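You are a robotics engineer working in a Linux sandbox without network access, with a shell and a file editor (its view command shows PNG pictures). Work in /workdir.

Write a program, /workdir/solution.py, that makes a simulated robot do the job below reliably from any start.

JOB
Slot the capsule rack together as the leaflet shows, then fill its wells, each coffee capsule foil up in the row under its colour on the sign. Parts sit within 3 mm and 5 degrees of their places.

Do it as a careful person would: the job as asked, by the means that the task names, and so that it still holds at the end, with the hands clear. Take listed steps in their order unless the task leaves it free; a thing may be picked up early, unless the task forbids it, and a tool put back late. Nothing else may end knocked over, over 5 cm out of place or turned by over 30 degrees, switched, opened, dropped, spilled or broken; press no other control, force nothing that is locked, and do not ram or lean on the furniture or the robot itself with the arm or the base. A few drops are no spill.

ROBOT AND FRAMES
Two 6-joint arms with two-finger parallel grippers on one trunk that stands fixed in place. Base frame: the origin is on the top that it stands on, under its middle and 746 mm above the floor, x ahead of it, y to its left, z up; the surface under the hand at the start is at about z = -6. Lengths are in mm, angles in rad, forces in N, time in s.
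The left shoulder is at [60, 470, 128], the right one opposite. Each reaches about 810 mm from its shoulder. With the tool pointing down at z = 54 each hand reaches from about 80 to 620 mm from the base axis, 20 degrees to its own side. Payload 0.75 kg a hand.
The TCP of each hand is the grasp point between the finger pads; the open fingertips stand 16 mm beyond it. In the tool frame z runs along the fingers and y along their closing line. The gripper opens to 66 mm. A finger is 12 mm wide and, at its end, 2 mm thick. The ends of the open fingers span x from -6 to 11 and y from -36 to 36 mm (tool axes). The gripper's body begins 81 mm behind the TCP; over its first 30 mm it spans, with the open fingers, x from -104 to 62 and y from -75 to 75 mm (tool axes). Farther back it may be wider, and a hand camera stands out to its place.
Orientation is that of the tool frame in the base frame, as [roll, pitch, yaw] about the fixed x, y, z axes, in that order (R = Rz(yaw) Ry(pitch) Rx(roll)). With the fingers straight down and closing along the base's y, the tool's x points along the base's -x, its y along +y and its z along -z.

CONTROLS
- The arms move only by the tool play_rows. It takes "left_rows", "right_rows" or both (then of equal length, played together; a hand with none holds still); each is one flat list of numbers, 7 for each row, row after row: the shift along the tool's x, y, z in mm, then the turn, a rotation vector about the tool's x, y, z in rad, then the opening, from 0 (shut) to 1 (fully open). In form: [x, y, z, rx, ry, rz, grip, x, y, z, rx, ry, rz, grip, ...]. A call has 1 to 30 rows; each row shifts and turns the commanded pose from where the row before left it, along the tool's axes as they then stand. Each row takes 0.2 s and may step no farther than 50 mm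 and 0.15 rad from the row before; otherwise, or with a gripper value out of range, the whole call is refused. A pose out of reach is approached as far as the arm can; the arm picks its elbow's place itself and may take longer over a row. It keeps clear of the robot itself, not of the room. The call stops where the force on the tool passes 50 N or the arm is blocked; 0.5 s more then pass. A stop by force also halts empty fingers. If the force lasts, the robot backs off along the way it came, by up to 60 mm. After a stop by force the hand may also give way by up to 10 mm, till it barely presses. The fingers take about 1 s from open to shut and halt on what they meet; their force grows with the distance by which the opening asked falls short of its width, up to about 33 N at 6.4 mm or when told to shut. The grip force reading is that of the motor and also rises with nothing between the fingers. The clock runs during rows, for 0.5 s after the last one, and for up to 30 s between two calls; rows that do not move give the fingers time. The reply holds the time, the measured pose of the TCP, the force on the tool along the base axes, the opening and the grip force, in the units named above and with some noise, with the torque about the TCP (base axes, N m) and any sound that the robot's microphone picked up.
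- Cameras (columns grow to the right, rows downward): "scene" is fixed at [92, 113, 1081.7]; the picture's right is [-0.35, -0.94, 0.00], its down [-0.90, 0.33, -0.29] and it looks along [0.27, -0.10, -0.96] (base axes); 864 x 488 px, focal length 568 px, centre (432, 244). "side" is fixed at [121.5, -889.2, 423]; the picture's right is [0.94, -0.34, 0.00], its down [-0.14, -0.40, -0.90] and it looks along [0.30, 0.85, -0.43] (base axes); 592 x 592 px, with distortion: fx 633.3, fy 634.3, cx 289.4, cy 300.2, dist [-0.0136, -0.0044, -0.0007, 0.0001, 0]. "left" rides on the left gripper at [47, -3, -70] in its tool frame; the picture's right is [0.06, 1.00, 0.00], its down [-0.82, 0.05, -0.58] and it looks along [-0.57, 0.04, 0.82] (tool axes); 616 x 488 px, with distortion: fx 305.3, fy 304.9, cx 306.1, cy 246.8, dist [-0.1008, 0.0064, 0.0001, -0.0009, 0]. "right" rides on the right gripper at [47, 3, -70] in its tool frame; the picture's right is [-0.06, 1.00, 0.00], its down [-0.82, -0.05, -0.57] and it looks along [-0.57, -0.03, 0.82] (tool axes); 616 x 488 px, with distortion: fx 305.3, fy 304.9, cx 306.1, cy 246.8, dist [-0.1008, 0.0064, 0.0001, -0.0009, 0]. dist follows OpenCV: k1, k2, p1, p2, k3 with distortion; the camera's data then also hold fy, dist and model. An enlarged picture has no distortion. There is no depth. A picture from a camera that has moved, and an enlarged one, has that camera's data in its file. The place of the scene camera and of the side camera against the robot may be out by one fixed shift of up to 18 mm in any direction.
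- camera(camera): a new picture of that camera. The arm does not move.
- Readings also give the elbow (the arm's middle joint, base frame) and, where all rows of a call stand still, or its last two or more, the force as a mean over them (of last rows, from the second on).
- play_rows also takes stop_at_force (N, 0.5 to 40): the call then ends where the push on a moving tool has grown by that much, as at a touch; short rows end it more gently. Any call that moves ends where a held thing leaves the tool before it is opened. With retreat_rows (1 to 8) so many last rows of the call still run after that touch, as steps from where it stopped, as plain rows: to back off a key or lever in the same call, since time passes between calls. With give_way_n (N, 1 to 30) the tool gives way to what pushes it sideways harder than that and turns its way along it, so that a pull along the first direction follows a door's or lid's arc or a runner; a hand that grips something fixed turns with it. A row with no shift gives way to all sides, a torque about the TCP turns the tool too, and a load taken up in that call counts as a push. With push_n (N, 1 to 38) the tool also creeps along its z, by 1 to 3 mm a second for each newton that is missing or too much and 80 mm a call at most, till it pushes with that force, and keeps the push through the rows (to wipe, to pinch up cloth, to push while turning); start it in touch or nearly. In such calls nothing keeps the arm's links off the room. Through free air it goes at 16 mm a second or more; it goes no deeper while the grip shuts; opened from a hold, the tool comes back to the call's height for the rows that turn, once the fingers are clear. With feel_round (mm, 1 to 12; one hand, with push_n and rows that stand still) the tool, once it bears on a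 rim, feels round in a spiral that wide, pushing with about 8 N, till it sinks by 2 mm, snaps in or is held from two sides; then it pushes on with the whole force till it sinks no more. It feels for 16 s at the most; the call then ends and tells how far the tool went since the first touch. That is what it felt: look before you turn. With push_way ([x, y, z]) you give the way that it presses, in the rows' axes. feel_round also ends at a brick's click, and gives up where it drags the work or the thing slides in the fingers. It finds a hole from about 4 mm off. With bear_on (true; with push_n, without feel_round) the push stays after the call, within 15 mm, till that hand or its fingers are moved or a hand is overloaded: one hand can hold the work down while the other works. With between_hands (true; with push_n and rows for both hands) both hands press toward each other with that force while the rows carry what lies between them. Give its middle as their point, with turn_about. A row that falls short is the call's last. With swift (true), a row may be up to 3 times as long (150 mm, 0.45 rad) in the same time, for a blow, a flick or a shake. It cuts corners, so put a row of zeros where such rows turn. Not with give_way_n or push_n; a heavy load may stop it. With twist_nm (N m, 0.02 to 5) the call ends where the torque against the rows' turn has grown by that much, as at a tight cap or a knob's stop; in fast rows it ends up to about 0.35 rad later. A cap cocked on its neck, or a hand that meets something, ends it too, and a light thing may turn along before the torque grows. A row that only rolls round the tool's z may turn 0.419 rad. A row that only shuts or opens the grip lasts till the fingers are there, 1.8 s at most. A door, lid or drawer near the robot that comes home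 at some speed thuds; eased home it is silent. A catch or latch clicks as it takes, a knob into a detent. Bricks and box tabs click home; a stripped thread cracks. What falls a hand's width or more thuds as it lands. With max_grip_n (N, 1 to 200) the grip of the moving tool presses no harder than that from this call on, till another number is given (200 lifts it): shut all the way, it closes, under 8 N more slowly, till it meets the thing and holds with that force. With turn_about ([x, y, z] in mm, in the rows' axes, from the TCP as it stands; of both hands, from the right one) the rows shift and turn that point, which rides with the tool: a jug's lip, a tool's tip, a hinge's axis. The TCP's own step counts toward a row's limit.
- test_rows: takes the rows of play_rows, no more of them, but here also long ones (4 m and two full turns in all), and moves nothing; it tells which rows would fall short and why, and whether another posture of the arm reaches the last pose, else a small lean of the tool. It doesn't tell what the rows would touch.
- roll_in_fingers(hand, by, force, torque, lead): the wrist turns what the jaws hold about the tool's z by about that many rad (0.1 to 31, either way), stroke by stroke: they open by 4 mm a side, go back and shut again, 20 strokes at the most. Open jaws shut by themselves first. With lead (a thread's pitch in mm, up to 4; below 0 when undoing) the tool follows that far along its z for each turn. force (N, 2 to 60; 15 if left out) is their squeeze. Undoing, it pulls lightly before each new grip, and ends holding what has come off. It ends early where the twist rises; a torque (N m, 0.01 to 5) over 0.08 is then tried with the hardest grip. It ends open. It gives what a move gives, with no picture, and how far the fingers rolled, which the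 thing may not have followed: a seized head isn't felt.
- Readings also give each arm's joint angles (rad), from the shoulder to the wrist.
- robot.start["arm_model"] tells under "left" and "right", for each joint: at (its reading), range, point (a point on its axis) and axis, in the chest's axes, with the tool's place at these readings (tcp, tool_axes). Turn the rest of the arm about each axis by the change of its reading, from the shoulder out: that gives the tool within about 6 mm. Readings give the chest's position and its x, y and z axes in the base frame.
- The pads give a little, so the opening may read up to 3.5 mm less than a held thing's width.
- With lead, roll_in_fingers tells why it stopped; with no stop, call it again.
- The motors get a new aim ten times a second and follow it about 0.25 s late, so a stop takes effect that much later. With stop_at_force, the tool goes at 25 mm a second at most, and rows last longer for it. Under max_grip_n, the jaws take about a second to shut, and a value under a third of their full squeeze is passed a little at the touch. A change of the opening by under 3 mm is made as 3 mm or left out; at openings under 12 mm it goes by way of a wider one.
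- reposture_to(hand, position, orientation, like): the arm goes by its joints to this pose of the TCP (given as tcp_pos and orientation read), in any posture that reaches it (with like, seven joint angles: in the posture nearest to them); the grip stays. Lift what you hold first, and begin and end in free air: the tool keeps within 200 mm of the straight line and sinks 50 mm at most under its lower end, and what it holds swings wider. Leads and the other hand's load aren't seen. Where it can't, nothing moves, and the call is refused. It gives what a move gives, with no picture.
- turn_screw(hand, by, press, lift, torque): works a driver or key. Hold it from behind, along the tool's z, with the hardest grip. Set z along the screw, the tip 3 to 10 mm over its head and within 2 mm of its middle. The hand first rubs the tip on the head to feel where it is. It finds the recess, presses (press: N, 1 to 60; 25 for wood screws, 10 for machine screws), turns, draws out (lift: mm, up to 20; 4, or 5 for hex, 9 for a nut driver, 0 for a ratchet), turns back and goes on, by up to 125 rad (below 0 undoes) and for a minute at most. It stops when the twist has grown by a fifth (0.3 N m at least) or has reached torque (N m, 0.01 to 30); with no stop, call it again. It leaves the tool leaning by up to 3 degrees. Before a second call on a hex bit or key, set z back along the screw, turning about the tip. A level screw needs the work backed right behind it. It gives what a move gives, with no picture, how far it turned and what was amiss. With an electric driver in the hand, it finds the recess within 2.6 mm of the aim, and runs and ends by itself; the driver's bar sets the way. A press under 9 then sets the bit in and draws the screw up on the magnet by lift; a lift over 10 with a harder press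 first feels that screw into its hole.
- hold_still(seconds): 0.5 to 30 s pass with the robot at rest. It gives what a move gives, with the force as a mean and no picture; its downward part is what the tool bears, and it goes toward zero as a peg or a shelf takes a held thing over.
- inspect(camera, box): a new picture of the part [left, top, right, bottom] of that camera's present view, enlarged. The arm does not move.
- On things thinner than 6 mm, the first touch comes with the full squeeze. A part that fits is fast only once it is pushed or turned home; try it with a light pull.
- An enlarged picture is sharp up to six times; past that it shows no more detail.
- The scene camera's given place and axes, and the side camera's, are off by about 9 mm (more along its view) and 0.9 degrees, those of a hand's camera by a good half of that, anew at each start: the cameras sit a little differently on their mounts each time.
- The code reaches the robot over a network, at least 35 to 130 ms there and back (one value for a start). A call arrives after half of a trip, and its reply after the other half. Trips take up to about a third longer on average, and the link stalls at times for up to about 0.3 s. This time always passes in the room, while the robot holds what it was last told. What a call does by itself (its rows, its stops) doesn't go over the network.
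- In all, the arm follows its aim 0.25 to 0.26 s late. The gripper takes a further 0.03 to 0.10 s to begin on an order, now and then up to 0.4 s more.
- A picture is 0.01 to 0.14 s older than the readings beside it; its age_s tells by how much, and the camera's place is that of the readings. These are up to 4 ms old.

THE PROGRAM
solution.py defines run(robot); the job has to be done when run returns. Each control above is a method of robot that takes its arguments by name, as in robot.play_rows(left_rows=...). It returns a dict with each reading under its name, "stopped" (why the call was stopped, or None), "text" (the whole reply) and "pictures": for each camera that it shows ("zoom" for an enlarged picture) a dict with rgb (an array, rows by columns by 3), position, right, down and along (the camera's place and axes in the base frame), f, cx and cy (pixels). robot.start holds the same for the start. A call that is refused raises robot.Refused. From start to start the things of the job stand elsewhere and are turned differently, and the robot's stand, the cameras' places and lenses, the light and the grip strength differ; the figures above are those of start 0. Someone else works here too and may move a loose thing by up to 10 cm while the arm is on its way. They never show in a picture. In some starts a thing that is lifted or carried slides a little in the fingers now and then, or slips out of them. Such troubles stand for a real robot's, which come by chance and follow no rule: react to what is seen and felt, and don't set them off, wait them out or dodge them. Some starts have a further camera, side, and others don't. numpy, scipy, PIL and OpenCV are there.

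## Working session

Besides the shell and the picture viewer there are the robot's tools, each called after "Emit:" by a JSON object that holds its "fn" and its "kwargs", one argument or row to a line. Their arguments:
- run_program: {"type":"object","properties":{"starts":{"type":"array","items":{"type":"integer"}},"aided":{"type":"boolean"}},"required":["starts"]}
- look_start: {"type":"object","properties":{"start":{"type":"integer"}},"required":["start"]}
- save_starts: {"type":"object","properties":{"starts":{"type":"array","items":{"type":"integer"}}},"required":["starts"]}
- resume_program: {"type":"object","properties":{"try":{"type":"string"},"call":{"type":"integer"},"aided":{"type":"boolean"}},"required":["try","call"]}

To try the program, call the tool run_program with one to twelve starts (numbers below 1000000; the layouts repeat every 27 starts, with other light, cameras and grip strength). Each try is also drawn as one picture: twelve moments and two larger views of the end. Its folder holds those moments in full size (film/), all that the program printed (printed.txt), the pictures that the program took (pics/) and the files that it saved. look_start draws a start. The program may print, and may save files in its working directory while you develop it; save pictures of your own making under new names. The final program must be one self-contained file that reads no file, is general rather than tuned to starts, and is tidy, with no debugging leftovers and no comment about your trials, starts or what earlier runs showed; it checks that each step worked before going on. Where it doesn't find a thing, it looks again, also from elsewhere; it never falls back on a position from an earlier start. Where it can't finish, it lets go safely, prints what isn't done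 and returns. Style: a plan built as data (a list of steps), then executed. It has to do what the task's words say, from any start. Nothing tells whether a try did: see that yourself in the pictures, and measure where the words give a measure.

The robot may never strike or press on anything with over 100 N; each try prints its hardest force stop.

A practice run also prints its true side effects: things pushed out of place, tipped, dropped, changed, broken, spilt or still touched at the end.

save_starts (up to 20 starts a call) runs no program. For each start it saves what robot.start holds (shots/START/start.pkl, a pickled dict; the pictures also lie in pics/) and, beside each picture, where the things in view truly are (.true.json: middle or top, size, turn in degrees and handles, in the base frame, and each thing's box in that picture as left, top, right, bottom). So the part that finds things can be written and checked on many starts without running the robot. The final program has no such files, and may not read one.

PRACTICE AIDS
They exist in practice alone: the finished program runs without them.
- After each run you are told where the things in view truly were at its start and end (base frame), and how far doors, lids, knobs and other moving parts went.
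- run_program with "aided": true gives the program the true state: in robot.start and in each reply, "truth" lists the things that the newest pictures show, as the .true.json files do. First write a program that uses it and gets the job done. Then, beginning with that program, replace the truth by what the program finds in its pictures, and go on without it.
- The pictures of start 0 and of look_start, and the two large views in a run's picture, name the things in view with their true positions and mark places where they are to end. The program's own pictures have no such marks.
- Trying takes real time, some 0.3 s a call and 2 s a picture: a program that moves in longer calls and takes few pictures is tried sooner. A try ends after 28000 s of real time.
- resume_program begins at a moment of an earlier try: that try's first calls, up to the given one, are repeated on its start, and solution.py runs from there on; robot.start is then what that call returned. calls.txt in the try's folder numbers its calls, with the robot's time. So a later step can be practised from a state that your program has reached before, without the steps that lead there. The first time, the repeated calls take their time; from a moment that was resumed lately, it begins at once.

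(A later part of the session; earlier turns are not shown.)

```bash
cd /workdir && cat p/g_planner.py
```

```text
# ------------------------------------------------------------------------------------ grasps

Grasp = collections.namedtuple("Grasp", "T width opening")


class Handling:
    """How a kind of part is gripped, how it can sway in the fingers, and how it is fitted."""

    def __init__(self, grasps, turns, slack, force, mass, sway, entry, tolerance):
        self.grasps, self.widths, self.costs = (np.array(column) for column in zip(*grasps))
        self.symmetries = turn(Z, np.arange(turns) * 2 * np.pi / turns)
        self.slack, self.force, self.mass, self.sway = slack, force, mass, sway
        self.entry, self.tolerance = entry, np.array(tolerance)

    def grasp(self, T, width):
        return Grasp(T, width, min(width + self.slack, Arm.FULL_OPENING))


def pinches(tips, width, leans, yaws=(0, np.pi), rolls=(0,), cost=0.0):
    """Poses of the tool with the fingertips at a point of the part, each with its width and cost. The hand
    comes from above, or from the faces that the rolls about x turn it to, and leans about its closing line."""
    return [(turn(X, roll) @ shift(*tips) @ shift(z=5.5 * abs(np.sin(lean))) @ turn(Z, yaw) @ turn(Y, lean) @ DOWN
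             @ shift(-2.5, 0, -17), width, cost + lean ** 2) for roll in rolls for yaw in yaws for lean in np.radians(leans)]


def board_pinches(points, width, balance, lever):
    return [grasp for x, z in points
            for grasp in pinches((x, 0, z), width, range(-60, 61, 10), cost=((x - balance) / lever) ** 2)]


# The grasps with rolls are for parts that lie on another face. A shelf is fitted by the bridge between
# two wells, since there is no room for a finger behind it on the rack.
LEANS, FLAT = range(-40, 41, 10), (np.pi / 2, -np.pi / 2)
HANDLING = {
    SIDE: Handling(board_pinches([(19, -25), (29, -25), (38, -25)], 12, 29, 12),
                   turns=1, slack=16, force=200, mass=0.13, sway=(0.01, 0.03, 0.005),
                   entry=10, tolerance=(0.6, 0.5, 2.5, 0.03, 0.01, 0.0045)),
    RAIL: Handling(board_pinches([(x, 1) for x in (0, 22, 44)], 6, 0, 35) + pinches((0, 0, -1.5), 30, LEANS, rolls=FLAT[:1]),
                   turns=2, slack=16, force=200, mass=0.025, sway=(0.01, 0.03, 0.005),
                   entry=31, tolerance=(0.6, 0.7, 2.5, 0.04, 0.012, 0.007)),
    SIGN: Handling(board_pinches([(x, 6) for x in (-30, -15, 0, 15, 30)], 6, 0, 25) + pinches((0, 0, -1.5), 62, LEANS, rolls=FLAT),
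                   turns=1, slack=16, force=200, mass=0.06, sway=(0.01, 0.03, 0.005),
                   entry=32, tolerance=(0.7, 0.7, 2.5, 0.04, 0.012, 0.007)),
    SHELF: Handling(pinches((30, 0, 0), 24, LEANS, FLAT) + pinches((0, 0, -4), 50, LEANS, rolls=[np.pi])
                    + pinches((0, 0, 17), 16, LEANS, rolls=FLAT[:1]),
                    turns=2, slack=16, force=200, mass=0.09, sway=(0.02, 0.03, 0.015),
                    entry=12, tolerance=(0.7, 0.7, 2.5, 0.03, 0.012, 0.007)),
    CAPSULE: Handling([grasp for lean in range(-110, 111, 10) for grasp in pinches(
                          apply(turn(Y, np.radians(lean)), (0, 0, -8)) + (0, 0, 11.5 - 5.5 * abs(np.sin(np.radians(lean)))), 42, [lean], [0])]
                      + pinches((0, 0, -2), 36, range(-50, 51, 10), [0], [np.pi]),
                      turns=24, slack=12, force=9, mass=0.012, sway=(0.03, 0.03, 0.03),
                      entry=WELL_DEPTH, tolerance=(1.2, 1.2, 3, 0.05, 0.05, 1)),
}


def strain(q, spare=0.07):
    """The cost of a posture: high near the ends of the joints' ranges, endless with less than this to spare."""
    room = np.minimum(leeway(q), (q[..., 2] - Q_LOW[2]) / 2)
    return np.where(room > spare, 0.08 / (abs(room) + 0.02) + 0.05 * q[..., 3] ** 2, np.inf)


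class Holds:
    """The ways in which an arm can hold a part that rests at T, or that is in the air (None).
    Clearance is checked only for the likely ones."""

    def __init__(self, planner, arm, part, T, as_held=False):
        handling = self.handling = HANDLING[part.shape]
        self.planner, self.arm, self.part, self.T = planner, arm, part, T
        grasps, self.widths, costs = handling.grasps, handling.widths, handling.costs
        if as_held:
            grasps, self.widths, costs = inv(part.T)[None], [arm.width], np.zeros(1)
        self.grasps = handling.symmetries @ grasps[:, None]
        self.cost = np.tile(costs[:, None] / 2, len(handling.symmetries))
        self.checked = np.full(self.cost.shape, T is None)
        if T is not None:
            tools = shift(z=[[[0]], [[handling.entry + 18]]]) @ T @ self.grasps
            self.cost += strain(arm.joints_for(tools), 0 if as_held else 0.07).max(0)
            self.cost[tools[0, ..., Z, Z] > -0.3] = np.inf

    @property
    def best(self):
        return self.cost.min(1)

    def grasp(self, k):
        return self.handling.grasp(self.grasps[k, self.cost[k].argmin()], self.widths[k])

    def settled(self, k):
        """Whether the cost of this grasp is final; if not, its clearance is added in."""
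        key = k, self.cost[k].argmin()
        if self.checked[key]:
            return True
        self.checked[key] = True
        room = self.planner.room_at(self.arm, self.part, self.T, self.grasp(k))
        self.cost[key] += max(2 / room - 0.3, 0) if room > (1 if len(self.cost) > 1 else 0) else np.inf
        return False


def cheapest(costs, settled):
    """The index of the lowest cost that stays so when it is checked, or None."""
    while True:
        table = costs()
        index = np.unravel_index(table.argmin(), table.shape)
        if not np.isfinite(table[index]):
            return None
        if settled(*index):
            return index


def shared_grasp(*ends):
    """The cost of the best grasp that suits all these Holds, and that grasp as the last has it; or None."""
    index = cheapest(lambda: sum(end.best for end in ends), lambda k: all(end.settled(k) for end in ends))
    return index and (sum(end.best[index] for end in ends), ends[-1].grasp(*index))


# ----------------------------------------------------------------------------------- planner

# What to do next with a part: which arm takes it how, and where it is then put down or handed over.
Move = collections.namedtuple("Move", "cost arm grasp place handover", defaults=[None, None])


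def cheapest_move(moves):
    return min(moves, key=lambda move: move.cost, default=None)


def tucked(q):
    return np.array([q[0], -0.7, 1.8, 0, 1.6, q[5]])


class Planner:
    """Finds grasps, viewpoints and ways that keep clear of everything."""
    MARGIN = 25.0
    FAR = 45.0

    def __init__(self, world):
        self.world = world
        self.random = np.random.default_rng(0)

    def obstacles(self, without):
        mat = self.world.mat.pose()
        return self.world.solids(without) + [(mat, MAT), (mat, TABLE), (mat, BACKDROP)]

    def gap(self, points, solids):
        """For each set of points, its least distance from the solids, up to FAR."""
        gaps = np.full(points.shape[:2], self.FAR)
        low, high = points.min((0, 1)), points.max((0, 1))
        for T, shape in solids:
            corners = apply(T, shape.corners)
            a, b = corners.min(0) - self.FAR, corners.max(0) + self.FAR
            if (a < high).all() and (b > low).all():
                near = ((points > a) & (points < b)).all(2)
                gaps[near] = np.minimum(gaps[near], shape.distance(apply(inv(T), points[near])))
        return gaps.min(1)

    def clearance(self, arm, postures, width, solids, load=None, step=22):
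        """How far the arm, with a load (pose on the tool, shape), keeps from the solids and from itself."""
        _, upper, fore, _, wrist, _, tool = arm.frames(postures)
        hand = [fingers(round(width))[1][::1 if step < 20 else 3], HAND_BODY.points(step)]
        hand = apply(tool, np.vstack(hand + ([apply(load[0], load[1].points(step))] if load else [])))
        links = apply(wrist, WRIST.points(40)), apply(fore, FOREARM.points(45)), apply(upper, UPPER_ARM.corners[1::2])
        gaps = self.gap(np.concatenate([hand, *links], 1), solids)
        for frame, shape in ((upper, UPPER_ARM), (fore, FOREARM)):
            own = shape.distance(apply(inv(frame), hand[:, ::3]).reshape(-1, 3)).reshape(len(hand), -1)
            gaps = np.minimum(gaps, 8 * own.min(1))
        return gaps

    def way_out(self, arm, T, width, solids, load=None):
        """The nearest pose in the clear to which the tool gets from T by rising or, if empty, by backing off."""
        up, back = np.array([0, 0, 1.0]), -T[:3, Z]
        for direction in [up] if load else [back, unit(up + back), up]:
            poses = shift(*np.outer(direction, [30, 42, 55, 70, 90, 115, 145, 180])) @ T
            postures = arm.joints_for(poses)
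            reach = np.cumprod(leeway(postures) > 0).sum()
            if reach:
                gaps = np.minimum(self.clearance(arm, postures[:reach], width, solids, load), 19)
                if gaps.max() > 8 and (load or gaps[:gaps.argmax() + 1].min() > 1):
                    return poses[gaps.argmax()]
        return None

    def room_at(self, arm, part, T, grasp):
        """The least clearance of the hand in taking or leaving the part at T."""
        solids, itself, tool = self.obstacles([part, *self.world.arms]), [(T, part.shape)], T @ grasp.T
        room = self.clearance(arm, arm.joints_for(tool[None]), grasp.opening, solids, step=12)[0]
        for extra, load in ((itself, None), ([], (inv(grasp.T), part.shape))):
            end = self.way_out(arm, tool, grasp.opening, solids + extra, load) if room > 0 else None
            if end is None:
                return 0.0
            postures = arm.joints_for(np.linspace(tool, end, 5)[1:-1])
            room = min(room, self.clearance(arm, postures, grasp.opening, solids, step=12).min())
        return min(room, self.gap(apply(tool[None], HAND_BODY.points(12)), solids + itself)[0] - 4)

    def lane(self, arm, low, high):
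        """The sideways shift that keeps the load clearest of things on its way between two poses of the tool."""
        part = self.world.held_by(arm)
        shifts = np.array([I4] + [shift(r * np.cos(a), r * np.sin(a)) for r in (4, 9) for a in np.arange(8) * np.pi / 4])
        postures = arm.joints_for(shifts[:, None] @ np.linspace(low, high, 5)).reshape(-1, 6)
        gaps = self.clearance(arm, postures, arm.width, self.obstacles([part, *self.world.arms]), (part.T, part.shape), 12)
        return shifts[np.where(leeway(postures) > 0, np.minimum(gaps, 8), -9).reshape(-1, 5).min(1).argmax()]

    def route(self, arm, goal, insist=True):
        """Postures that lead to the goal, directly or over the top, or None."""
        part, start = self.world.held_by(arm), arm.q
        solids, load = self.obstacles([arm, part]), part and (part.T, part.shape)
        width, ends = max(arm.width, arm.opening), np.array([start, goal])
        at_ends, places = self.clearance(arm, ends, width, solids, load), forward(arm.hand, ends)[:, :3, 3]

        @functools.cache
        def spare(a, b):
            """The least share of the wanted clearance that a leg has."""
            postures = np.linspace(a, b, 2 + int(length([a, b]) / 18))
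            away = norm(forward(arm.hand, postures)[:, None, :3, 3] - places, axis=2)
            wanted = np.clip((at_ends - 3 + 0.15 * away).min(1), 1, self.MARGIN)
            return (self.clearance(arm, postures, width, solids, load) / wanted)[1:].min()

        def length(corners):
            return norm(np.diff(corners, axis=0) * (500, 500, 400, 180, 220, 120), axis=1).sum()

        def raised(q, scattered):
            tool = forward(arm.hand, q)
            higher = [q - (0, a, 0, 0, 0, 0) for a in (0.12, 0.3)] + [(q + tucked(q)) / 2, tucked(q)]
            higher += list(inverse(arm.hand, np.r_[shift(z=[50, 120, 200]) @ tool, tool @ shift(z=[-60]),
                                                   shift(*self.random.normal((0, 0, 60), 60, (scattered, 3)).T) @ tool]))
            return [[]] + [[tuple(p)] for p in higher if leeway(p) > 0]

        for share, scattered in ((1, 0), (0.7, 6), (0.45, 10))[:3 if insist else 1]:
            ways = [[tuple(start), *a, *b, tuple(goal)]
                    for a, b in itertools.product(raised(start, scattered), raised(goal, scattered))]
            ways += [[*way[:2], tuple(tucked(start)), tuple(tucked(goal)), *way[2:]] for way in ways if len(way) == 4]
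            for way in sorted(ways, key=lambda way: length(way) + 40 * len(way)):
                if all(spare(*leg) >= share for leg in sorted(itertools.pairwise(way), key=length)):
                    if share < 1: log("   tight route", share)  #DBG
                    return np.array(way[1:])
        return None

    def vantages(self, arm, points, distances, facing=None, extra=()):
        """Postures from which the arm's camera sees the points, with the share of them that it sees."""
        count, uniform = 4000, self.random.uniform
        cameras = (shift(*points.mean(0)) @ turn(Z, uniform(-np.pi, np.pi, count)) @ turn(Y, uniform(0.25, 1.15, count))
                   @ shift(z=uniform(*distances, count)) @ DOWN @ turn(Z, uniform(-np.pi, np.pi, count)) @ turn(X, -0.4))
        postures = arm.joints_for(cameras @ inv(arm.camera.T))
        usable = leeway(postures) > 0.1
        if facing is not None:
            usable &= unit(cameras[:, :3, 3] - points.mean(0)) @ facing > 0.4
        solids = self.world.solids([arm]) + list(extra)
        some = np.flatnonzero(usable)[:120]
        if not len(some):
            return []
        some = some[self.clearance(arm, postures[some], 66, self.obstacles([arm]) + list(extra)) > 40][:60]
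        found = []
        for q, camera in zip(postures[some], cameras[some]):
            eye, local = camera[:3, 3], apply(inv(camera), points)
            framed = (abs(local[:, :2]) < local[:, 2:] * (1.1, 0.85)).all(1)
            clear = in_sight(eye, points + 3 * unit(eye - points), solids + arm.solids(q, 66)[:1])
            found.append((q, np.mean(framed & clear)))
        return found

    def starts(self, part):
        """For each arm that may take the part, or for the one that has it, the ways to hold it."""
        carrier = self.world.carrier(part)
        if carrier:
            return [Holds(self, carrier, part, None, as_held=True)]
        return [Holds(self, arm, part, part.pose()) for arm in self.world.arms]

    def direct(self, part, there):
        """The best Move by which one arm brings the part there, or None."""
        held = bool(self.world.carrier(part))
        return cheapest_move(Move(found[0], start.arm, found[1]) for start in self.starts(part)
                             if (found := shared_grasp(Holds(self, start.arm, part, there, held), start)))

    def free_places(self, part):
        """Level, empty places to stand the part, those between the arms first."""
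        yaws = 1 if part.shape is CAPSULE else 12 // len(HANDLING[part.shape].symmetries)
        x, y, yaw = np.mgrid[-330:150:12, -390:391:30, :yaws].reshape(3, -1)
        poses, mat = shift(x, y, -part.shape.bounds[0, Z]) @ turn(Z, yaw * np.pi / 6), self.world.mat.pose()
        corners = apply(poses, part.shape.corners)
        inside = corners[..., X] - MAT.bounds[0, X]
        poses[inside.max(1) < 0, Z, 3] -= MAT_THICKNESS
        level = (inside.min(1) > 4) | (inside.max(1) < -12)
        level &= (abs(corners[..., Y]).max(1) < MAT.bounds[1, Y]) & (apply(mat, corners)[..., X].min(1) > 60)
        poses, yaw = mat @ poses[level], yaw[level]
        sole = part.shape.points(30)
        sole = sole[sole[:, Z] < part.shape.bounds[0, Z] + 25]
        gaps = self.gap(apply(poses, sole), self.world.solids([part, *self.world.arms]) + [(mat, BACKDROP)])
        reach = np.max([norm(poses[:, :2, 3] - T[:2, 3], axis=1) for T in SHOULDER.values()], 0)
        left, places = np.argsort(reach + abs(poses[:, X, 3] - 200) / 2 - 2 * gaps), []
        left = left[gaps[left] > 20]
        while len(left) and len(places) < 120:
            places.append(poses[left[0]])
            left = left[(yaw[left] != yaw[left[0]]) | (length_of(poses[left] - places[-1]) > 55)]
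        return places

    def stopover(self, part, there):
        """The best Move that puts the part down where it can be taken on to there (None: anywhere), or None."""
        arms, starts, held = self.world.arms, self.starts(part), bool(self.world.carrier(part))
        ends, moves = [Holds(self, arm, part, there) for arm in arms], []
        options = [(start, Holds(self, start.arm, part, place, held), end, onward)
                   for place in self.free_places(part) for end in ends
                   for onward in [Holds(self, end.arm, part, place)] for start in starts]

        def hope(option):
            return (option[0].best + option[1].best).min() + (option[2].best + option[3].best).min()

        for start, down, end, onward in sorted(options, key=hope):
            if (first := shared_grasp(down, start)) and (second := shared_grasp(end, onward)):
                moves.append(Move(first[0] + second[0], start.arm, first[1], down.T))
                if len(moves) > 3:
                    break
        return cheapest_move(moves)

    def handover(self, part, there):
        """The best Move by which one hand passes the part to the other for there (None: for anywhere), or None."""
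        return cheapest_move(filter(None, (self.passing(give, Holds(self, self.world.other(give.arm), part, there))
                                           for give in self.starts(part))))

    def passing(self, give, take):
        if take.T is None:
            take.cost[take.grasps[..., Z, Z] > -0.85] = np.inf
        pairs, meetings = np.zeros((len(give.cost), *take.cost.shape)), {}

        def grasps(i, j, s):
            return {give.arm: give.grasp(i), take.arm: take.handling.grasp(take.grasps[j, s], take.widths[j])}

        def apart(a, b):
            hand = np.vstack([fingers(round(a.opening))[1][::3], HAND_BODY.points(22)])
            return self.gap(apply(a.T @ shift(z=[0, -25, -50]), hand), [(b.T, fingers(round(b.opening))[0]), (b.T, HAND_BODY)]).min()

        def settled(i, j, s):
            a, b = grasps(i, j, s).values()
            if apart(a, b) > 8 and apart(b, a) > 8 and len(meetings) < 60:
                if not (give.settled(i) and take.settled(j)):
                    return False
                meetings[i, j, s] = self.meeting(give.part, grasps(i, j, s))
            pairs[i, j, s] = np.inf if meetings.get((i, j, s)) is None else 0
            return not pairs[i, j, s]

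        index = cheapest(lambda: give.best[:, None, None] + take.best[:, None] + pairs, settled)
        return index and Move(give.best[index[0]] + take.best[index[1]], give.arm, give.grasp(index[0]),
                              meetings[index], grasps(*index)[take.arm])

    def meeting(self, part, grasps):
        """A pose in the air at which both arms can hold the part, or None."""
        poses = shift(*self.random.uniform((180, -120, 170), (400, 120, 380), (4000, 3)).T)
        poses[:, :3, :3] = Rotation.from_quat(self.random.normal(size=(len(poses), 4))).as_matrix()
        postures = {arm: arm.joints_for(poses[:, None] @ grasp.T @ shift(z=[0, -60])) for arm, grasp in grasps.items()}
        cost = sum(strain(q, 0.2).max(1) for q in postures.values()) + poses[:, Z, 3] / 500
        solids = self.obstacles([part, *grasps])
        for k in np.argsort(cost)[:min(np.isfinite(cost).sum(), 40)]:
            if all(self.clearance(arm, q[k], 40, solids, (inv(grasps[arm].T), part.shape)).min() > self.MARGIN
                   for arm, q in postures.items()):
                (a, qa), (b, qb) = postures.items()
                if self.clearance(a, qa[k], 40, b.solids(qb[k, 0])[2:]).min() > self.MARGIN:
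                    return poses[k]
        return None
```

```bash
cd /workdir && cat p/h_skills.py
```

```text
# ------------------------------------------------------------------------------------ skills

class Worker:
    """Carries out the steps of the plan."""

    def __init__(self, robot):
        self.world = World(robot)
        self.planner = Planner(self.world)
        self.belief, self.arms = self.world.belief, self.world.arms
        self.done = {"foot": self.world.foot}
        self.current = None

    def move(self, arm, goal):
        way = self.planner.route(arm, goal)
        if way is None:
            snapshot(self, "noway", (arm, goal))  #DBG
            raise Trouble(f"there is no clear way for the {arm.hand} arm")
        arm.travel(way)

    def rest_posture(self, arm):
        return tucked([0.9 if arm.hand == "left" else -0.9, 0, 0, 0, 0, 0])

    def park(self, arm):
        if abs(arm.q - self.rest_posture(arm)).max() > 0.15:
            self.move(arm, self.rest_posture(arm))

    def clear_view(self):
        for arm in self.arms:
            arm.rest()
            arm.travel([arm.q - (0, 0.25, 0, 0, 0, 0), tucked(arm.q), self.rest_posture(arm)])

    def survey(self):
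        world = self.world
        world.find(world.scene, [world.foot, world.holder])
        world.find_mat()
        self.search([t for t in (world.foot, world.holder, *world.parts[len(RACKED):]) if t.parent is None])

    def search(self, things):
        """Finds things with the scene camera, or else with the hand cameras from all over the table."""
        world = self.world
        missing = things and world.find(world.scene, things)
        spots = [world.mat.pose() @ shift(x, y) for x in (-260, -60, 130) for y in (-380, -190, 0, 190, 380)]
        while missing and spots:
            spots.sort(key=lambda T: -norm((T - missing[0].pose())[:2, 3]))
            square = apply(spots.pop(), FOOT.corners[1::2])
            arm = self.arms[int(square[:, Y].mean() < 0)]
            if self.watch(arm, square, ranges=[(300, 450)]):
                missing = world.find(arm.camera, missing)
                self.park(arm)
        if missing:
            raise Trouble("not found: " + ", ".join(thing.name for thing in missing))

    def withdraw(self):
        """Takes both hands up and out of the way, with what they still hold."""
        for arm in self.arms:
            arm.rest()
            part = self.world.held_by(arm)
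            if part and not self.holds(arm):
                part.T, part.parent, part = part.pose(), None, None
            if not part and not arm.opening:
                arm.load = arm.NO_LOAD
                arm.grip(arm.width + 8)
            solids, load = self.planner.obstacles([arm, part]), part and (part.T, part.shape)
            if self.planner.clearance(arm, arm.q[None], arm.width, solids, load)[0] < 8:
                arm.glide(self.clear_of(arm, arm.tool.pose()), 6)
        for arm in sorted(self.arms, key=lambda arm: -arm.tool.pose()[Z, 3]):
            self.park(arm)

    def take_stock(self):
        """Looks whether everything is where it is thought to be, and finds anew what isn't."""
        world = self.world
        self.withdraw()
        astray = world.missed([world.foot, *world.loose], [world.scene])
        if world.foot in astray:
            world.loosen(world.foot, spread((40, 40, 0), (0, 0, 0.15)))
        for thing in world.things:
            if thing not in world.loose and not world.carrier(thing) and thing is not world.holder:
                world.loosen(thing, world.play(thing) / 4)
                if world.look(world.scene, [thing])[thing] is False:
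                    astray.append(thing)
        bearing = {guide for part in world.parts if part in self.done.values() for guide in part.guides}
        for name, part in list(self.done.items()):
            if part in world.parts and part not in bearing and (part in astray or not self.sits(part)):
                log("UNSEAT", name, part in astray, log6(inv(self.seat_of(part)) @ part.pose()) * U)  #DBG
                del self.done[name]
        self.search([part for part in world.parts if part not in self.done.values()
                     and (part.parent is None or part in astray or part is self.current and part in world.loose)])

    def last_look(self):
        done = set(self.done)
        self.take_stock()
        if done != set(self.done):
            raise Trouble("not in place: " + ", ".join(done - set(self.done)))

    def recover(self):
        """Gets ready to go on after a trouble; if that came before the work began, all is learnt anew."""
        if "calibration" in self.done:
            self.take_stock()
        else:
            self.__init__(self.world.robot)

    def give_up(self):
        """Puts down what the hands hold, and takes them away."""
        self.withdraw()
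        for arm in self.arms:
            if part := self.world.held_by(arm):
                self.put_down(arm, part, self.planner.stopover(part, None))
                self.park(arm)

    def calibrate(self):
        """Each hand looks at the foot and at a part on its side, from postures that differ much."""
        world, rewind = self.world, self.belief.bookmark()
        world.record = []
        dump(world)  #DBG
        for arm in self.arms:
            shelves = [part for part in world.things if part.shape is SHELF]
            near = min([world.holder] + shelves, key=lambda t: norm(t.pose()[:2, 3] - SHOULDER[arm.hand][:2, 3] - (400, 0)))
            good = 0
            for thing, count in ((world.foot, 6), (near, 2)):
                views = self.planner.vantages(arm, apply(thing.pose(), thing.shape.corners[1::2]), (200, 340))
                most = max((share for _, share in views), default=0)
                views = [q for q, share in views if share >= 0.7 * most]
                chosen = []
                while views and len(chosen) < count:
                    views.sort(key=lambda q: norm((np.array([arm.q, *chosen]) - q) * (2, 2, 2, 1.5, 1.5, 0.6), axis=1).min())
                    chosen.append(views.pop())
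                while chosen:
                    chosen.sort(key=lambda q: -abs(q - arm.q).max())
                    way = self.planner.route(arm, chosen.pop(), insist=False)
                    if way is not None:
                        arm.travel(way)
                        good += bool(world.look(arm.camera, [thing], margin=45 if good < 2 else 15)[thing])
            self.park(arm)
        cameras = world.replay(rewind)
        if min(cameras.count(arm.camera) for arm in self.arms) < 5:
            raise Trouble("the hands' pictures don't agree")
        world.unpack_holder()
        dump(world)  #DBG

    def watch(self, arm, points, facing=None, extra=(), ranges=((170, 270), (250, 420))):
        """Brings the arm's camera to where it sees these points well; False if there is no such place."""
        arm.opening = arm.FULL_OPENING
        for distances in ranges:
            views = self.planner.vantages(arm, points, distances, facing, extra)
            for q, share in sorted(views, key=lambda view: 0.02 * norm(view[0] - arm.q) - view[1])[:4]:
                way = self.planner.route(arm, q, insist=False) if share > 0.35 else None
                if way is not None:
                    arm.travel(way)
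                    return True
        return False

    def read_sign(self):
        sign = self.done["sign"]
        spots = np.array([np.linspace(p.mean(0) - (18, 0, 0), p.mean(0) + (18, 0, 0), 12) for p in PATCHES])
        for arm in self.arms:
            if self.watch(arm, apply(sign.pose(), np.vstack(spots)), -sign.pose()[:3, Y]):
                picture = self.world.photograph(arm.camera, apply(sign.pose(), 1.2 * SIGN.corners))
                self.world.measure(picture, sign)
                colours = [picture.flavour(apply(inv(arm.camera.pose()) @ sign.pose(), row)) for row in spots]
                log("sign", colours)  #DBG
                if set(colours) == set(HUES):
                    return colours
                self.park(arm)
        raise Trouble("the sign couldn't be read")

    def clear_of(self, arm, T):
        """The pose in the clear from which the tool goes straight to T, or to which it leaves."""
        part = self.world.held_by(arm)
        out = self.planner.way_out(arm, T, arm.grasp.opening if part else arm.opening,
                                   self.planner.obstacles([part, *self.arms]), part and (part.T, part.shape))
        return shift(z=30) @ T if out is None else out

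    def holds(self, arm):
        return abs(arm.width - arm.grasp.width) < 2.5 + 0.12 * arm.grasp.width

    def close_on(self, arm, part, grasp):
        handling, arm.grasp = HANDLING[part.shape], grasp
        arm.grip(0, max_grip_n=handling.force)
        if not self.holds(arm):
            arm.grip(grasp.opening)
            raise Trouble(f"the fingers missed the {part.name}")
        on_part = adjoint(grasp.T)
        self.world.loosen(part, on_part @ spread((0.7, 1.2, 0.5), (0.02, 0.02, 0.015)) @ on_part.T)
        self.belief.attach(part, arm.tool)
        arm.load = (handling.mass, part.T[:3, 3])

    def let_go(self, arm, part, support):
        self.belief.attach(part, support)
        arm.load = arm.NO_LOAD
        arm.grip(min(arm.grasp.opening, arm.grasp.width + 10))
        self.world.loosen(part, spread(1, (0.03, 0.03 if part.shape is CAPSULE else 0.01, 0.01)))

    def pick(self, arm, part, grasp):
        """Takes the part up; if it turns out to lie otherwise than was planned for, the hand stays above it."""
        log("PICK", arm.hand, part.name, log6(grasp.T @ DOWN) * U, "at", part.pose()[:3, 3])  #DBG
        world, planned = self.world, part.pose() @ grasp.T

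        def target():
            if not world.look(arm.camera, [part])[part]:
                raise Trouble(f"the {part.name} isn't where it was")
            return part.pose() @ grasp.T

        self.park(world.other(arm))
        arm.opening = grasp.opening
        start = self.clear_of(arm, planned)
        self.move(arm, arm.joints_for(start))
        near = [t for t in world.loose if t is not part and t.shape.distance((inv(t.pose()) @ planned)[None, :3, 3]) < 130]
        for thing in world.missed(near, [world.scene, arm.camera]):
            raise Trouble(f"the {thing.name} isn't where it was")
        world.loosen(part, world.play(part))
        T = target()
        if length_of((T - planned) @ shift(z=-60)) > 7:
            return
        back = unit((start - planned)[:3, 3])
        over = shift(*back * min(length_of(start - planned), (14 if part.shape in (SHELF, CAPSULE) else 26) / back[Z]))
        arm.glide(over @ T)
        T, tolerance = target(), np.array([1.2, 1, 1.2, 0.03, 0.03, 0.02])
        arm.steer(arm.tool, over @ T, 1.5 * tolerance, 3)
        arm.glide(shift(*2 * back) @ T, 6)
        arm.steer(arm.tool, T, tolerance, 5)
        self.close_on(arm, part, grasp)
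        arm.glide(self.clear_of(arm, arm.tool.pose()), 6)
        self.check_hold(arm, part)

    def check_hold(self, arm, part, doubt=1):
        """Sees how the part sits in the fingers, between which it may have slid or turned."""
        if not self.holds(arm):
            raise Trouble(f"the {part.name} has left the fingers")
        for scale in (doubt, 10):
            self.world.loosen(part, self.world.play(part) * scale ** 2)
            if self.world.look(arm.camera, [part])[part] is not False:
                log("   in hand", log6(inv(arm.grasp.T) @ inv(part.T)) * U, arm.width)  #DBG
                return
        raise Trouble(f"the {part.name} isn't seen in the fingers")

    def aim(self, arm, part, T):
        """Of the turns that leave the part's looks as they are, the one that suits the arm best at T."""
        found = shared_grasp(Holds(self.planner, arm, part, T, as_held=True))
        if not found:
            raise Trouble(f"the {arm.hand} arm can't bring the {part.name} to its place")
        return found[1].T @ part.T

    def carry(self, arm, part, T, step=6, **options):
        """Takes the held part straight to T."""
        if leeway(arm.joints_for(T @ inv(part.T))) < -0.04:
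            raise Trouble(f"the {part.name} has turned too far in the fingers")
        arm.glide(T @ inv(part.T), step, **options)

    def lower(self, arm, part, T):
        """Lowers the held part toward T, a few millimetres at a time, until something bears it."""
        height = np.inf
        while height - (height := (part.pose() - T)[Z, 3]) > 2 and height > 0.3:
            self.carry(arm, part, shift(z=max(height - 8, -3)) @ T, 20, free=False)

    def put_down(self, arm, part, move):
        if not move:
            raise Trouble(f"there is no place to put the {part.name} down")
        log("PUT", arm.hand, part.name, move.place[:3, 3])  #DBG
        place = move.place @ self.aim(arm, part, move.place)
        self.move(arm, arm.joints_for(self.clear_of(arm, place @ inv(part.T))))
        self.check_hold(arm, part)
        self.carry(arm, part, shift(z=6) @ place)
        arm.steer(part, shift(z=4) @ place, np.array([3, 3, 2, 0.02, 0.01, 0.1]), 3)
        self.lower(arm, part, shift(z=-1) @ place)
        self.let_go(arm, part, self.world.ground)
        arm.glide(self.clear_of(arm, arm.tool.pose()), 6)
        self.world.look(arm.camera, [part])

    def hand_over(self, giver, part, move):
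        log("HANDOVER", giver.hand, part.name, log6(move.handover.T @ DOWN) * U, log6(move.place) * U)  #DBG
        taker, grasp = self.world.other(giver), move.handover
        self.park(taker)
        self.move(giver, giver.joints_for(move.place @ inv(part.T)))
        self.check_hold(giver, part)
        self.world.look(self.world.scene, [part])
        taker.opening = grasp.opening
        self.move(taker, taker.joints_for(part.pose() @ grasp.T @ shift(z=-60)))
        for back in (30, 0):
            self.world.look(taker.camera, [part])
            T = part.pose() @ grasp.T @ shift(z=-back)
            taker.glide(T, 8)
            taker.steer(taker.tool, T, np.array([1.5, 1, 1.5, 0.03, 0.04, 0.02]), 4)
        self.close_on(taker, part, grasp)
        giver.load = giver.NO_LOAD
        giver.grip(giver.grasp.opening)
        giver.glide(giver.tool.pose() @ shift(z=-60), 10)
        self.park(giver)
        self.check_hold(taker, part)

    def seat_of(self, part):
        """The part's place on what bears it; one that spans the sides follows them where they stand a little off."""
        T = part.guides[0].pose() @ part.seat
        if len(part.guides) == 1:
            return T
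        left, right = (apply(inv(T) @ side.pose() @ inv(self.seat_of(side)) @ T, (x, 0, 0))
                       for side, x in zip(part.guides[1:], (-SPAN, SPAN)))
        return T @ shift(*(left + right)[:2] / 2) @ turn(Z, (right - left)[Y] / (2 * SPAN))

    def sits(self, part, lenience=1.0):
        """Whether the part is at its place, and all the way down."""
        error = inv(part.guides[0].pose() @ part.seat) @ part.pose()
        proud = (apply(error, part.shape.corners) - part.shape.corners)[:, Z].max()
        return max(length_of(error) / 2.8, proud / 3.5, np.degrees(np.arccos(min(error[Z, Z], 1))) / 5) < lenience

    def insert(self, arm, part):
        """Lowers the held part into its seat, watching it against the parts that guide it."""
        log("INSERT", arm.hand, part.name)  #DBG
        world, handling, helper = self.world, HANDLING[part.shape], self.world.other(arm)
        symmetry = self.aim(arm, part, self.seat_of(part))
        sole = Node("sole", part, shift(z=part.shape.bounds[0, Z]))
        cameras = [arm.camera]

        def goal(height):
            return shift(z=height) @ self.seat_of(part) @ symmetry

        def observe():
            sights = [world.look(world.scene, [world.foot, part], [world.foot, *part.guides])]
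            sights += [world.look(camera, [part], part.guides, margin=30) for camera in cameras]
            log("   off", log6(inv(goal(0) @ sole.T) @ sole.pose()) * U)  #DBG
            for thing in (part.guides[0], part):
                if {sight[thing] for sight in sights} - {None} == {False}:
                    raise Trouble(f"the {thing.name} isn't where it should be")

        self.park(helper)
        high = self.clear_of(arm, goal(0) @ inv(part.T))
        lane = self.planner.lane(arm, goal(handling.entry + 9) @ inv(part.T), high)
        self.move(arm, arm.joints_for(lane @ high))
        if part.shape is not CAPSULE:
            rim = part.shape.points(22)
            rim = apply(goal(handling.entry + 3), rim[rim[:, Z] < rim[:, Z].min() + 1])
            if self.watch(helper, rim, extra=arm.solids(arm.joints_for(goal(0) @ inv(part.T)))):
                cameras.append(helper.camera)
        self.check_hold(arm, part)
        observe()
        self.carry(arm, part, lane @ goal(handling.entry + 9))
        for attempt in range(6):
            self.carry(arm, part, goal(handling.entry + 7), 20)
            world.loosen(part, world.play(part) / 9)
            observe()
            arm.steer(sole, goal(handling.entry) @ sole.T, handling.tolerance, 12, hover=4.5)
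            # The first millimetres are made by the shoulder alone, as that lands the truest.
            dip = (goal(handling.entry - 2.5) - part.pose())[Z, 3] / arm.motions(sole)[Z, 1]
            arm.follow([arm.q + (0, dip, 0, 0, 0, 0)], free=False)
            log("   dip", log6(inv(goal(0) @ sole.T) @ sole.pose()) * U)  #DBG
            self.lower(arm, part, goal(0))
            log("   down", log6(inv(goal(0) @ sole.T) @ sole.pose()) * U)  #DBG
            for guide in part.guides:
                world.loosen(guide, world.play(guide) / 9)
            self.check_hold(arm, part)
            observe()
            if self.sits(part, lenience=1.4):
                break
            log("AGAIN")  #DBG
            arm.glide(shift(z=(goal(handling.entry + 10) - part.pose())[Z, 3]) @ arm.tool.pose(), 4)
            self.check_hold(arm, part)
        else:
            raise Trouble(f"the {part.name} doesn't go in")
        self.let_go(arm, part, part.guides[0])
        arm.glide(self.clear_of(arm, arm.tool.pose()), 6)
        observe()
        if not self.sits(part):
            raise Trouble(f"the {part.name} hasn't stayed in its seat")

    def bring(self, part):
        """Takes the part to its seat, by way of a stopover or of the other hand where one arm can't."""
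        planner = self.planner
        for _ in range(10):
            carrier, seat = self.world.carrier(part), self.seat_of(part)
            move = (planner.direct(part, seat) or planner.stopover(part, seat)
                    or planner.handover(part, seat) or planner.handover(part, None))
            if not move:
                break
            if not carrier:
                self.pick(move.arm, part, move.grasp)
            elif move.handover:
                self.hand_over(carrier, part, move)
            elif move.place is not None:
                self.put_down(carrier, part, move)
            else:
                return self.insert(carrier, part)
        raise Trouble(f"no way was found to bring the {part.name} to its place")

    def fit(self, shape, seat, guides, column=None):
        """Fits a part of this shape; its seat is given on the first guide. A capsule has its column's colour."""
        guides = [self.done[name] for name in guides]
        colour, T = None if column is None else self.done["reading the sign"][column], guides[0].pose() @ seat
        free = [part for part in self.world.things
                if part.shape is shape and part.colour == colour and part not in self.done.values()]
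        if self.current not in free:
            self.current = min(free, key=lambda part: (move.cost if (move := self.planner.direct(part, T)) else 99)
                               + length_of(part.pose() - T) / 300)
        self.current.seat, self.current.guides = seat, guides
        self.bring(self.current)
        return self.current
```

```bash
cd /workdir && cat p/i_plan.py p/z_dbg.py; cat lg sh ed.py build.py
```

```text
# -------------------------------------------------------------------------------------- plan

Step = collections.namedtuple("Step", "name action arguments", defaults=[()])
ATTEMPTS = 5


def make_plan():
    """The leaflet's steps. A part is given by its shape, its seat, and the parts that bear and guide it."""
    level, frame = 77.0, ("foot", "left side", "right side")
    rows = list(zip(("top", "second", "third", "bottom"), PINS[::-1], TREADS[::-1]))
    return [
        Step("clearing the view", Worker.clear_view),
        Step("survey", Worker.survey),
        Step("calibration", Worker.calibrate),
        Step("left side", Worker.fit, (SIDE, shift(-SPAN, 0, level) @ turn(Z, np.pi / 2), ["foot"])),
        Step("right side", Worker.fit, (SIDE, shift(SPAN, 0, level) @ turn(Z, np.pi / 2), ["foot"])),
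        Step("rail", Worker.fit, (RAIL, shift(0, RAIL_SLOT, level - 15), frame)),
        Step("sign", Worker.fit, (SIGN, shift(0, SIGN_SLOT, level + 79), frame)),
        *(Step(f"{row} shelf", Worker.fit, (SHELF, shift(0, y, level + z + 8), frame)) for row, y, z in rows),
        Step("reading the sign", Worker.read_sign),
        *(Step(f"capsule {k + 1} of the {row} shelf", Worker.fit, (CAPSULE, shift(x, 0, 20 - WELL_DEPTH), [f"{row} shelf"], k))
          for row, _, _ in rows for k, x in enumerate(WELLS)),
        Step("last look", Worker.last_look),
    ]


def run(robot):
    robot = Counted(robot)  #DBG
    worker, plan, failures, troubled = Worker(robot), make_plan(), collections.Counter(), False
    if "from" in OPT: worker, troubled = restore(OPT["from"][0] + "/s/%s.pkl" % OPT["from"][1], robot)  #DBG
    while (left := [step for step in plan if step.name not in worker.done]) and failures[left[0].name] < ATTEMPTS:
        name, action, arguments = left[0]
        k = [s.name for s in plan].index(name); tag = "%d_%d%s" % (k, failures[name], "r" * troubled)  #DBG
        if k >= OPT.get("steps", 99): flush(); return  #DBG
        log("=====", tag, name, "cpu %.0f" % time.process_time(), "calls", robot.calls); snapshot(worker, tag, troubled)  #DBG
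        try:
            if troubled:
                worker.recover()
            else:
                worker.done[name] = action(worker, *arguments)
            troubled = False
        except (Trouble, robot.Refused) as trouble:
            print(f"{name}: {trouble}")
            log("TROUBLE", trouble)  #DBG
            failures[name] += 1
            troubled = True
    flush()  #DBG
    if left and "calibration" in worker.done:
        try:
            worker.give_up()
        except (Trouble, robot.Refused) as trouble:
            print(trouble)
    print("Not done: " + ", ".join(step.name for step in left) if left else "The rack is built and filled.")
import os, pickle, time
np.set_printoptions(precision=1, suppress=True, linewidth=200)
U = np.array([1, 1, 1, 1e3, 1e3, 1e3])
DBG = dict(f=None, n=0, img=None, t=0.0, dir=None, save=True)
def _p(name):
    if DBG['dir'] is None: DBG['dir'] = os.getcwd()
    return os.path.join(DBG['dir'], name)
def log(*a):
    if not DBG['save']:
        if DBG.get('echo'): print(*a)
        return
    with open(_p('log.txt'), 'a') as f: print('%6.1f' % DBG['t'], *a, file=f)
def trace(arm, target, before, told, free, n):
    DBG['t'] = arm.reply['time']
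    if not DBG['save']: return
    extra = [l for l in arm.reply['text'].split('\n') if not l.startswith(('time', 'left', 'right', 'chest'))]
    if extra: log('TEXT', extra)
    with open(_p('trace.pkl'), 'ab') as f: pickle.dump((DBG['t'], arm.hand, target, before, arm.q, told - arm.joints.reading, arm.ways, free, n, arm.load, arm.width, arm.reply[arm.hand + '_force']), f)
def flush():
    if DBG['img'] is not None and DBG['save']:
        os.makedirs(_p('o'), exist_ok=True)
        cv2.imwrite(_p('o/%03d.jpg' % DBG['n']), DBG['img'][..., ::-1], [cv2.IMWRITE_JPEG_QUALITY, 92, cv2.IMWRITE_JPEG_SAMPLING_FACTOR, 0x111111])
def shot(world, camera, data):
    flush(); DBG['n'] += 1; DBG['img'] = np.array(data['rgb']).copy()
def seen(world, pic, thing, fit, jump, surprise):
    log('     #%d' % DBG['n'], pic.camera.name, thing.name, '%.2f/%d' % (fit.score, fit.count), *(['REJECT'] if jump is None else [jump * U, '%.0f' % surprise + '!' * int(surprise > 30)]))
    if DBG['img'] is None: return
    back = inv(pic.camera.pose())
    P = pic.visible(thing.shape, fit.T, [(back @ T, s) for T, s in world.solids([thing]) if s is not HAND_BODY or norm((back @ T)[:3, 3]) > 120], 3)[0]
    for u in pic.pixels(apply(fit.T, P)).astype(int): DBG['img'][u[1], u[0]] = (255, 0, 0) if jump is None else (0, 255, 0)
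import json
OPT = json.load(open('/workdir/opt.json'))
cv2.setNumThreads(1)
def dump(world):
    for a in world.arms: log('CAL', a.hand, a.joints.offset * 1e3, log6(inv(HAND_CAMERA[a.hand]) @ a.camera.T) * U, log6(a.joints.parent.T) * U)
    if DBG['save']: pickle.dump({t.name: t.pose() for t in world.things + [world.mat]}, open(_p('layout.pkl'), 'wb'))
def snapshot(worker, tag, extra=None):
    if not DBG['save']: return
    names = {id(v): k for k, v in globals().items() if isinstance(v, Shape) or (isinstance(v, type) and v.__module__ == Shape.__module__)}
    names[id(worker.world.robot)] = '@robot'
    class P(pickle.Pickler):
        def persistent_id(s, o): return '@none' if isinstance(o, Picture) else names.get(id(o))
    os.makedirs(_p('s'), exist_ok=True)
    with open(_p('s/%s.pkl' % tag), 'wb') as f: P(f).dump((worker, extra))
def restore(path, robot=None):
    class L(pickle.Unpickler):
        def persistent_load(s, k): return robot if k == '@robot' else None if k == '@none' else globals()[k]
    return L(open(path, 'rb')).load()
class Counted:
    def __init__(s, robot): s.robot = robot; s.start = robot.start; s.Refused = robot.Refused; s.calls = 0
    def __getattr__(s, k):
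        f = getattr(s.robot, k)
        def g(**a):
            s.calls += 1
            return f(**a)
        return g
#!/bin/bash
# lg run t0 t1 [all]
awk -v a=$2 -v b=$3 '$1>=a && $1<=b' /workdir/runs/$1/log.txt | { if [ -z "$4" ]; then grep -v "     #.*[0-9]$" ; else cat; fi; } | sed 's/ +- .*//; s/  */ /g; s/\[ /[/; s/ \]/]/; s/capsule/c/g' | cut -c1-150
#!/usr/bin/env python
import sys;sys.path.insert(0,'/workdir/src')
from dbg import *
a=sys.argv;ns=[int(x) if ':' not in x else (x.split(':')[0],int(x.split(':')[1])) for x in a[2:]]
sheet(a[1],ns,*((2,620) if len(ns)<=4 else (3,432)))
def sub(f,a,b):
    import glob
    f=glob.glob('/workdir/p/'+f+'_*.py')[0]
    s=open(f).read();assert s.count(a)==1,(f,a,s.count(a));open(f,'w').write(s.replace(a,b))
def cut(f,a,b,new):
    """replace from the start of a up to (not including) b"""
    import glob
    f=glob.glob('/workdir/p/'+f+'_*.py')[0]
    s=open(f).read();assert s.count(a)==1,(f,a,s.count(a));i=s.index(a);j=s.index(b,i+1) if b else len(s);open(f,'w').write(s[:i]+new+s[j:])
import glob,sys,re
final='final' in sys.argv
out=[]
for f in sorted(glob.glob('/workdir/p/*.py')):
    if final and f.endswith('_dbg.py'): continue
    out.append(''.join(l for l in open(f) if not(final and '#DBG' in l)).strip('\n')+'\n')
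txt='\n\n'.join(out)
open('/workdir/sol.py','w').write(txt)
if 'lib' not in sys.argv: open('/workdir/solution.py','w').write(txt)
compile(txt,'sol','exec');print(txt.count('\n'),'lines')
```

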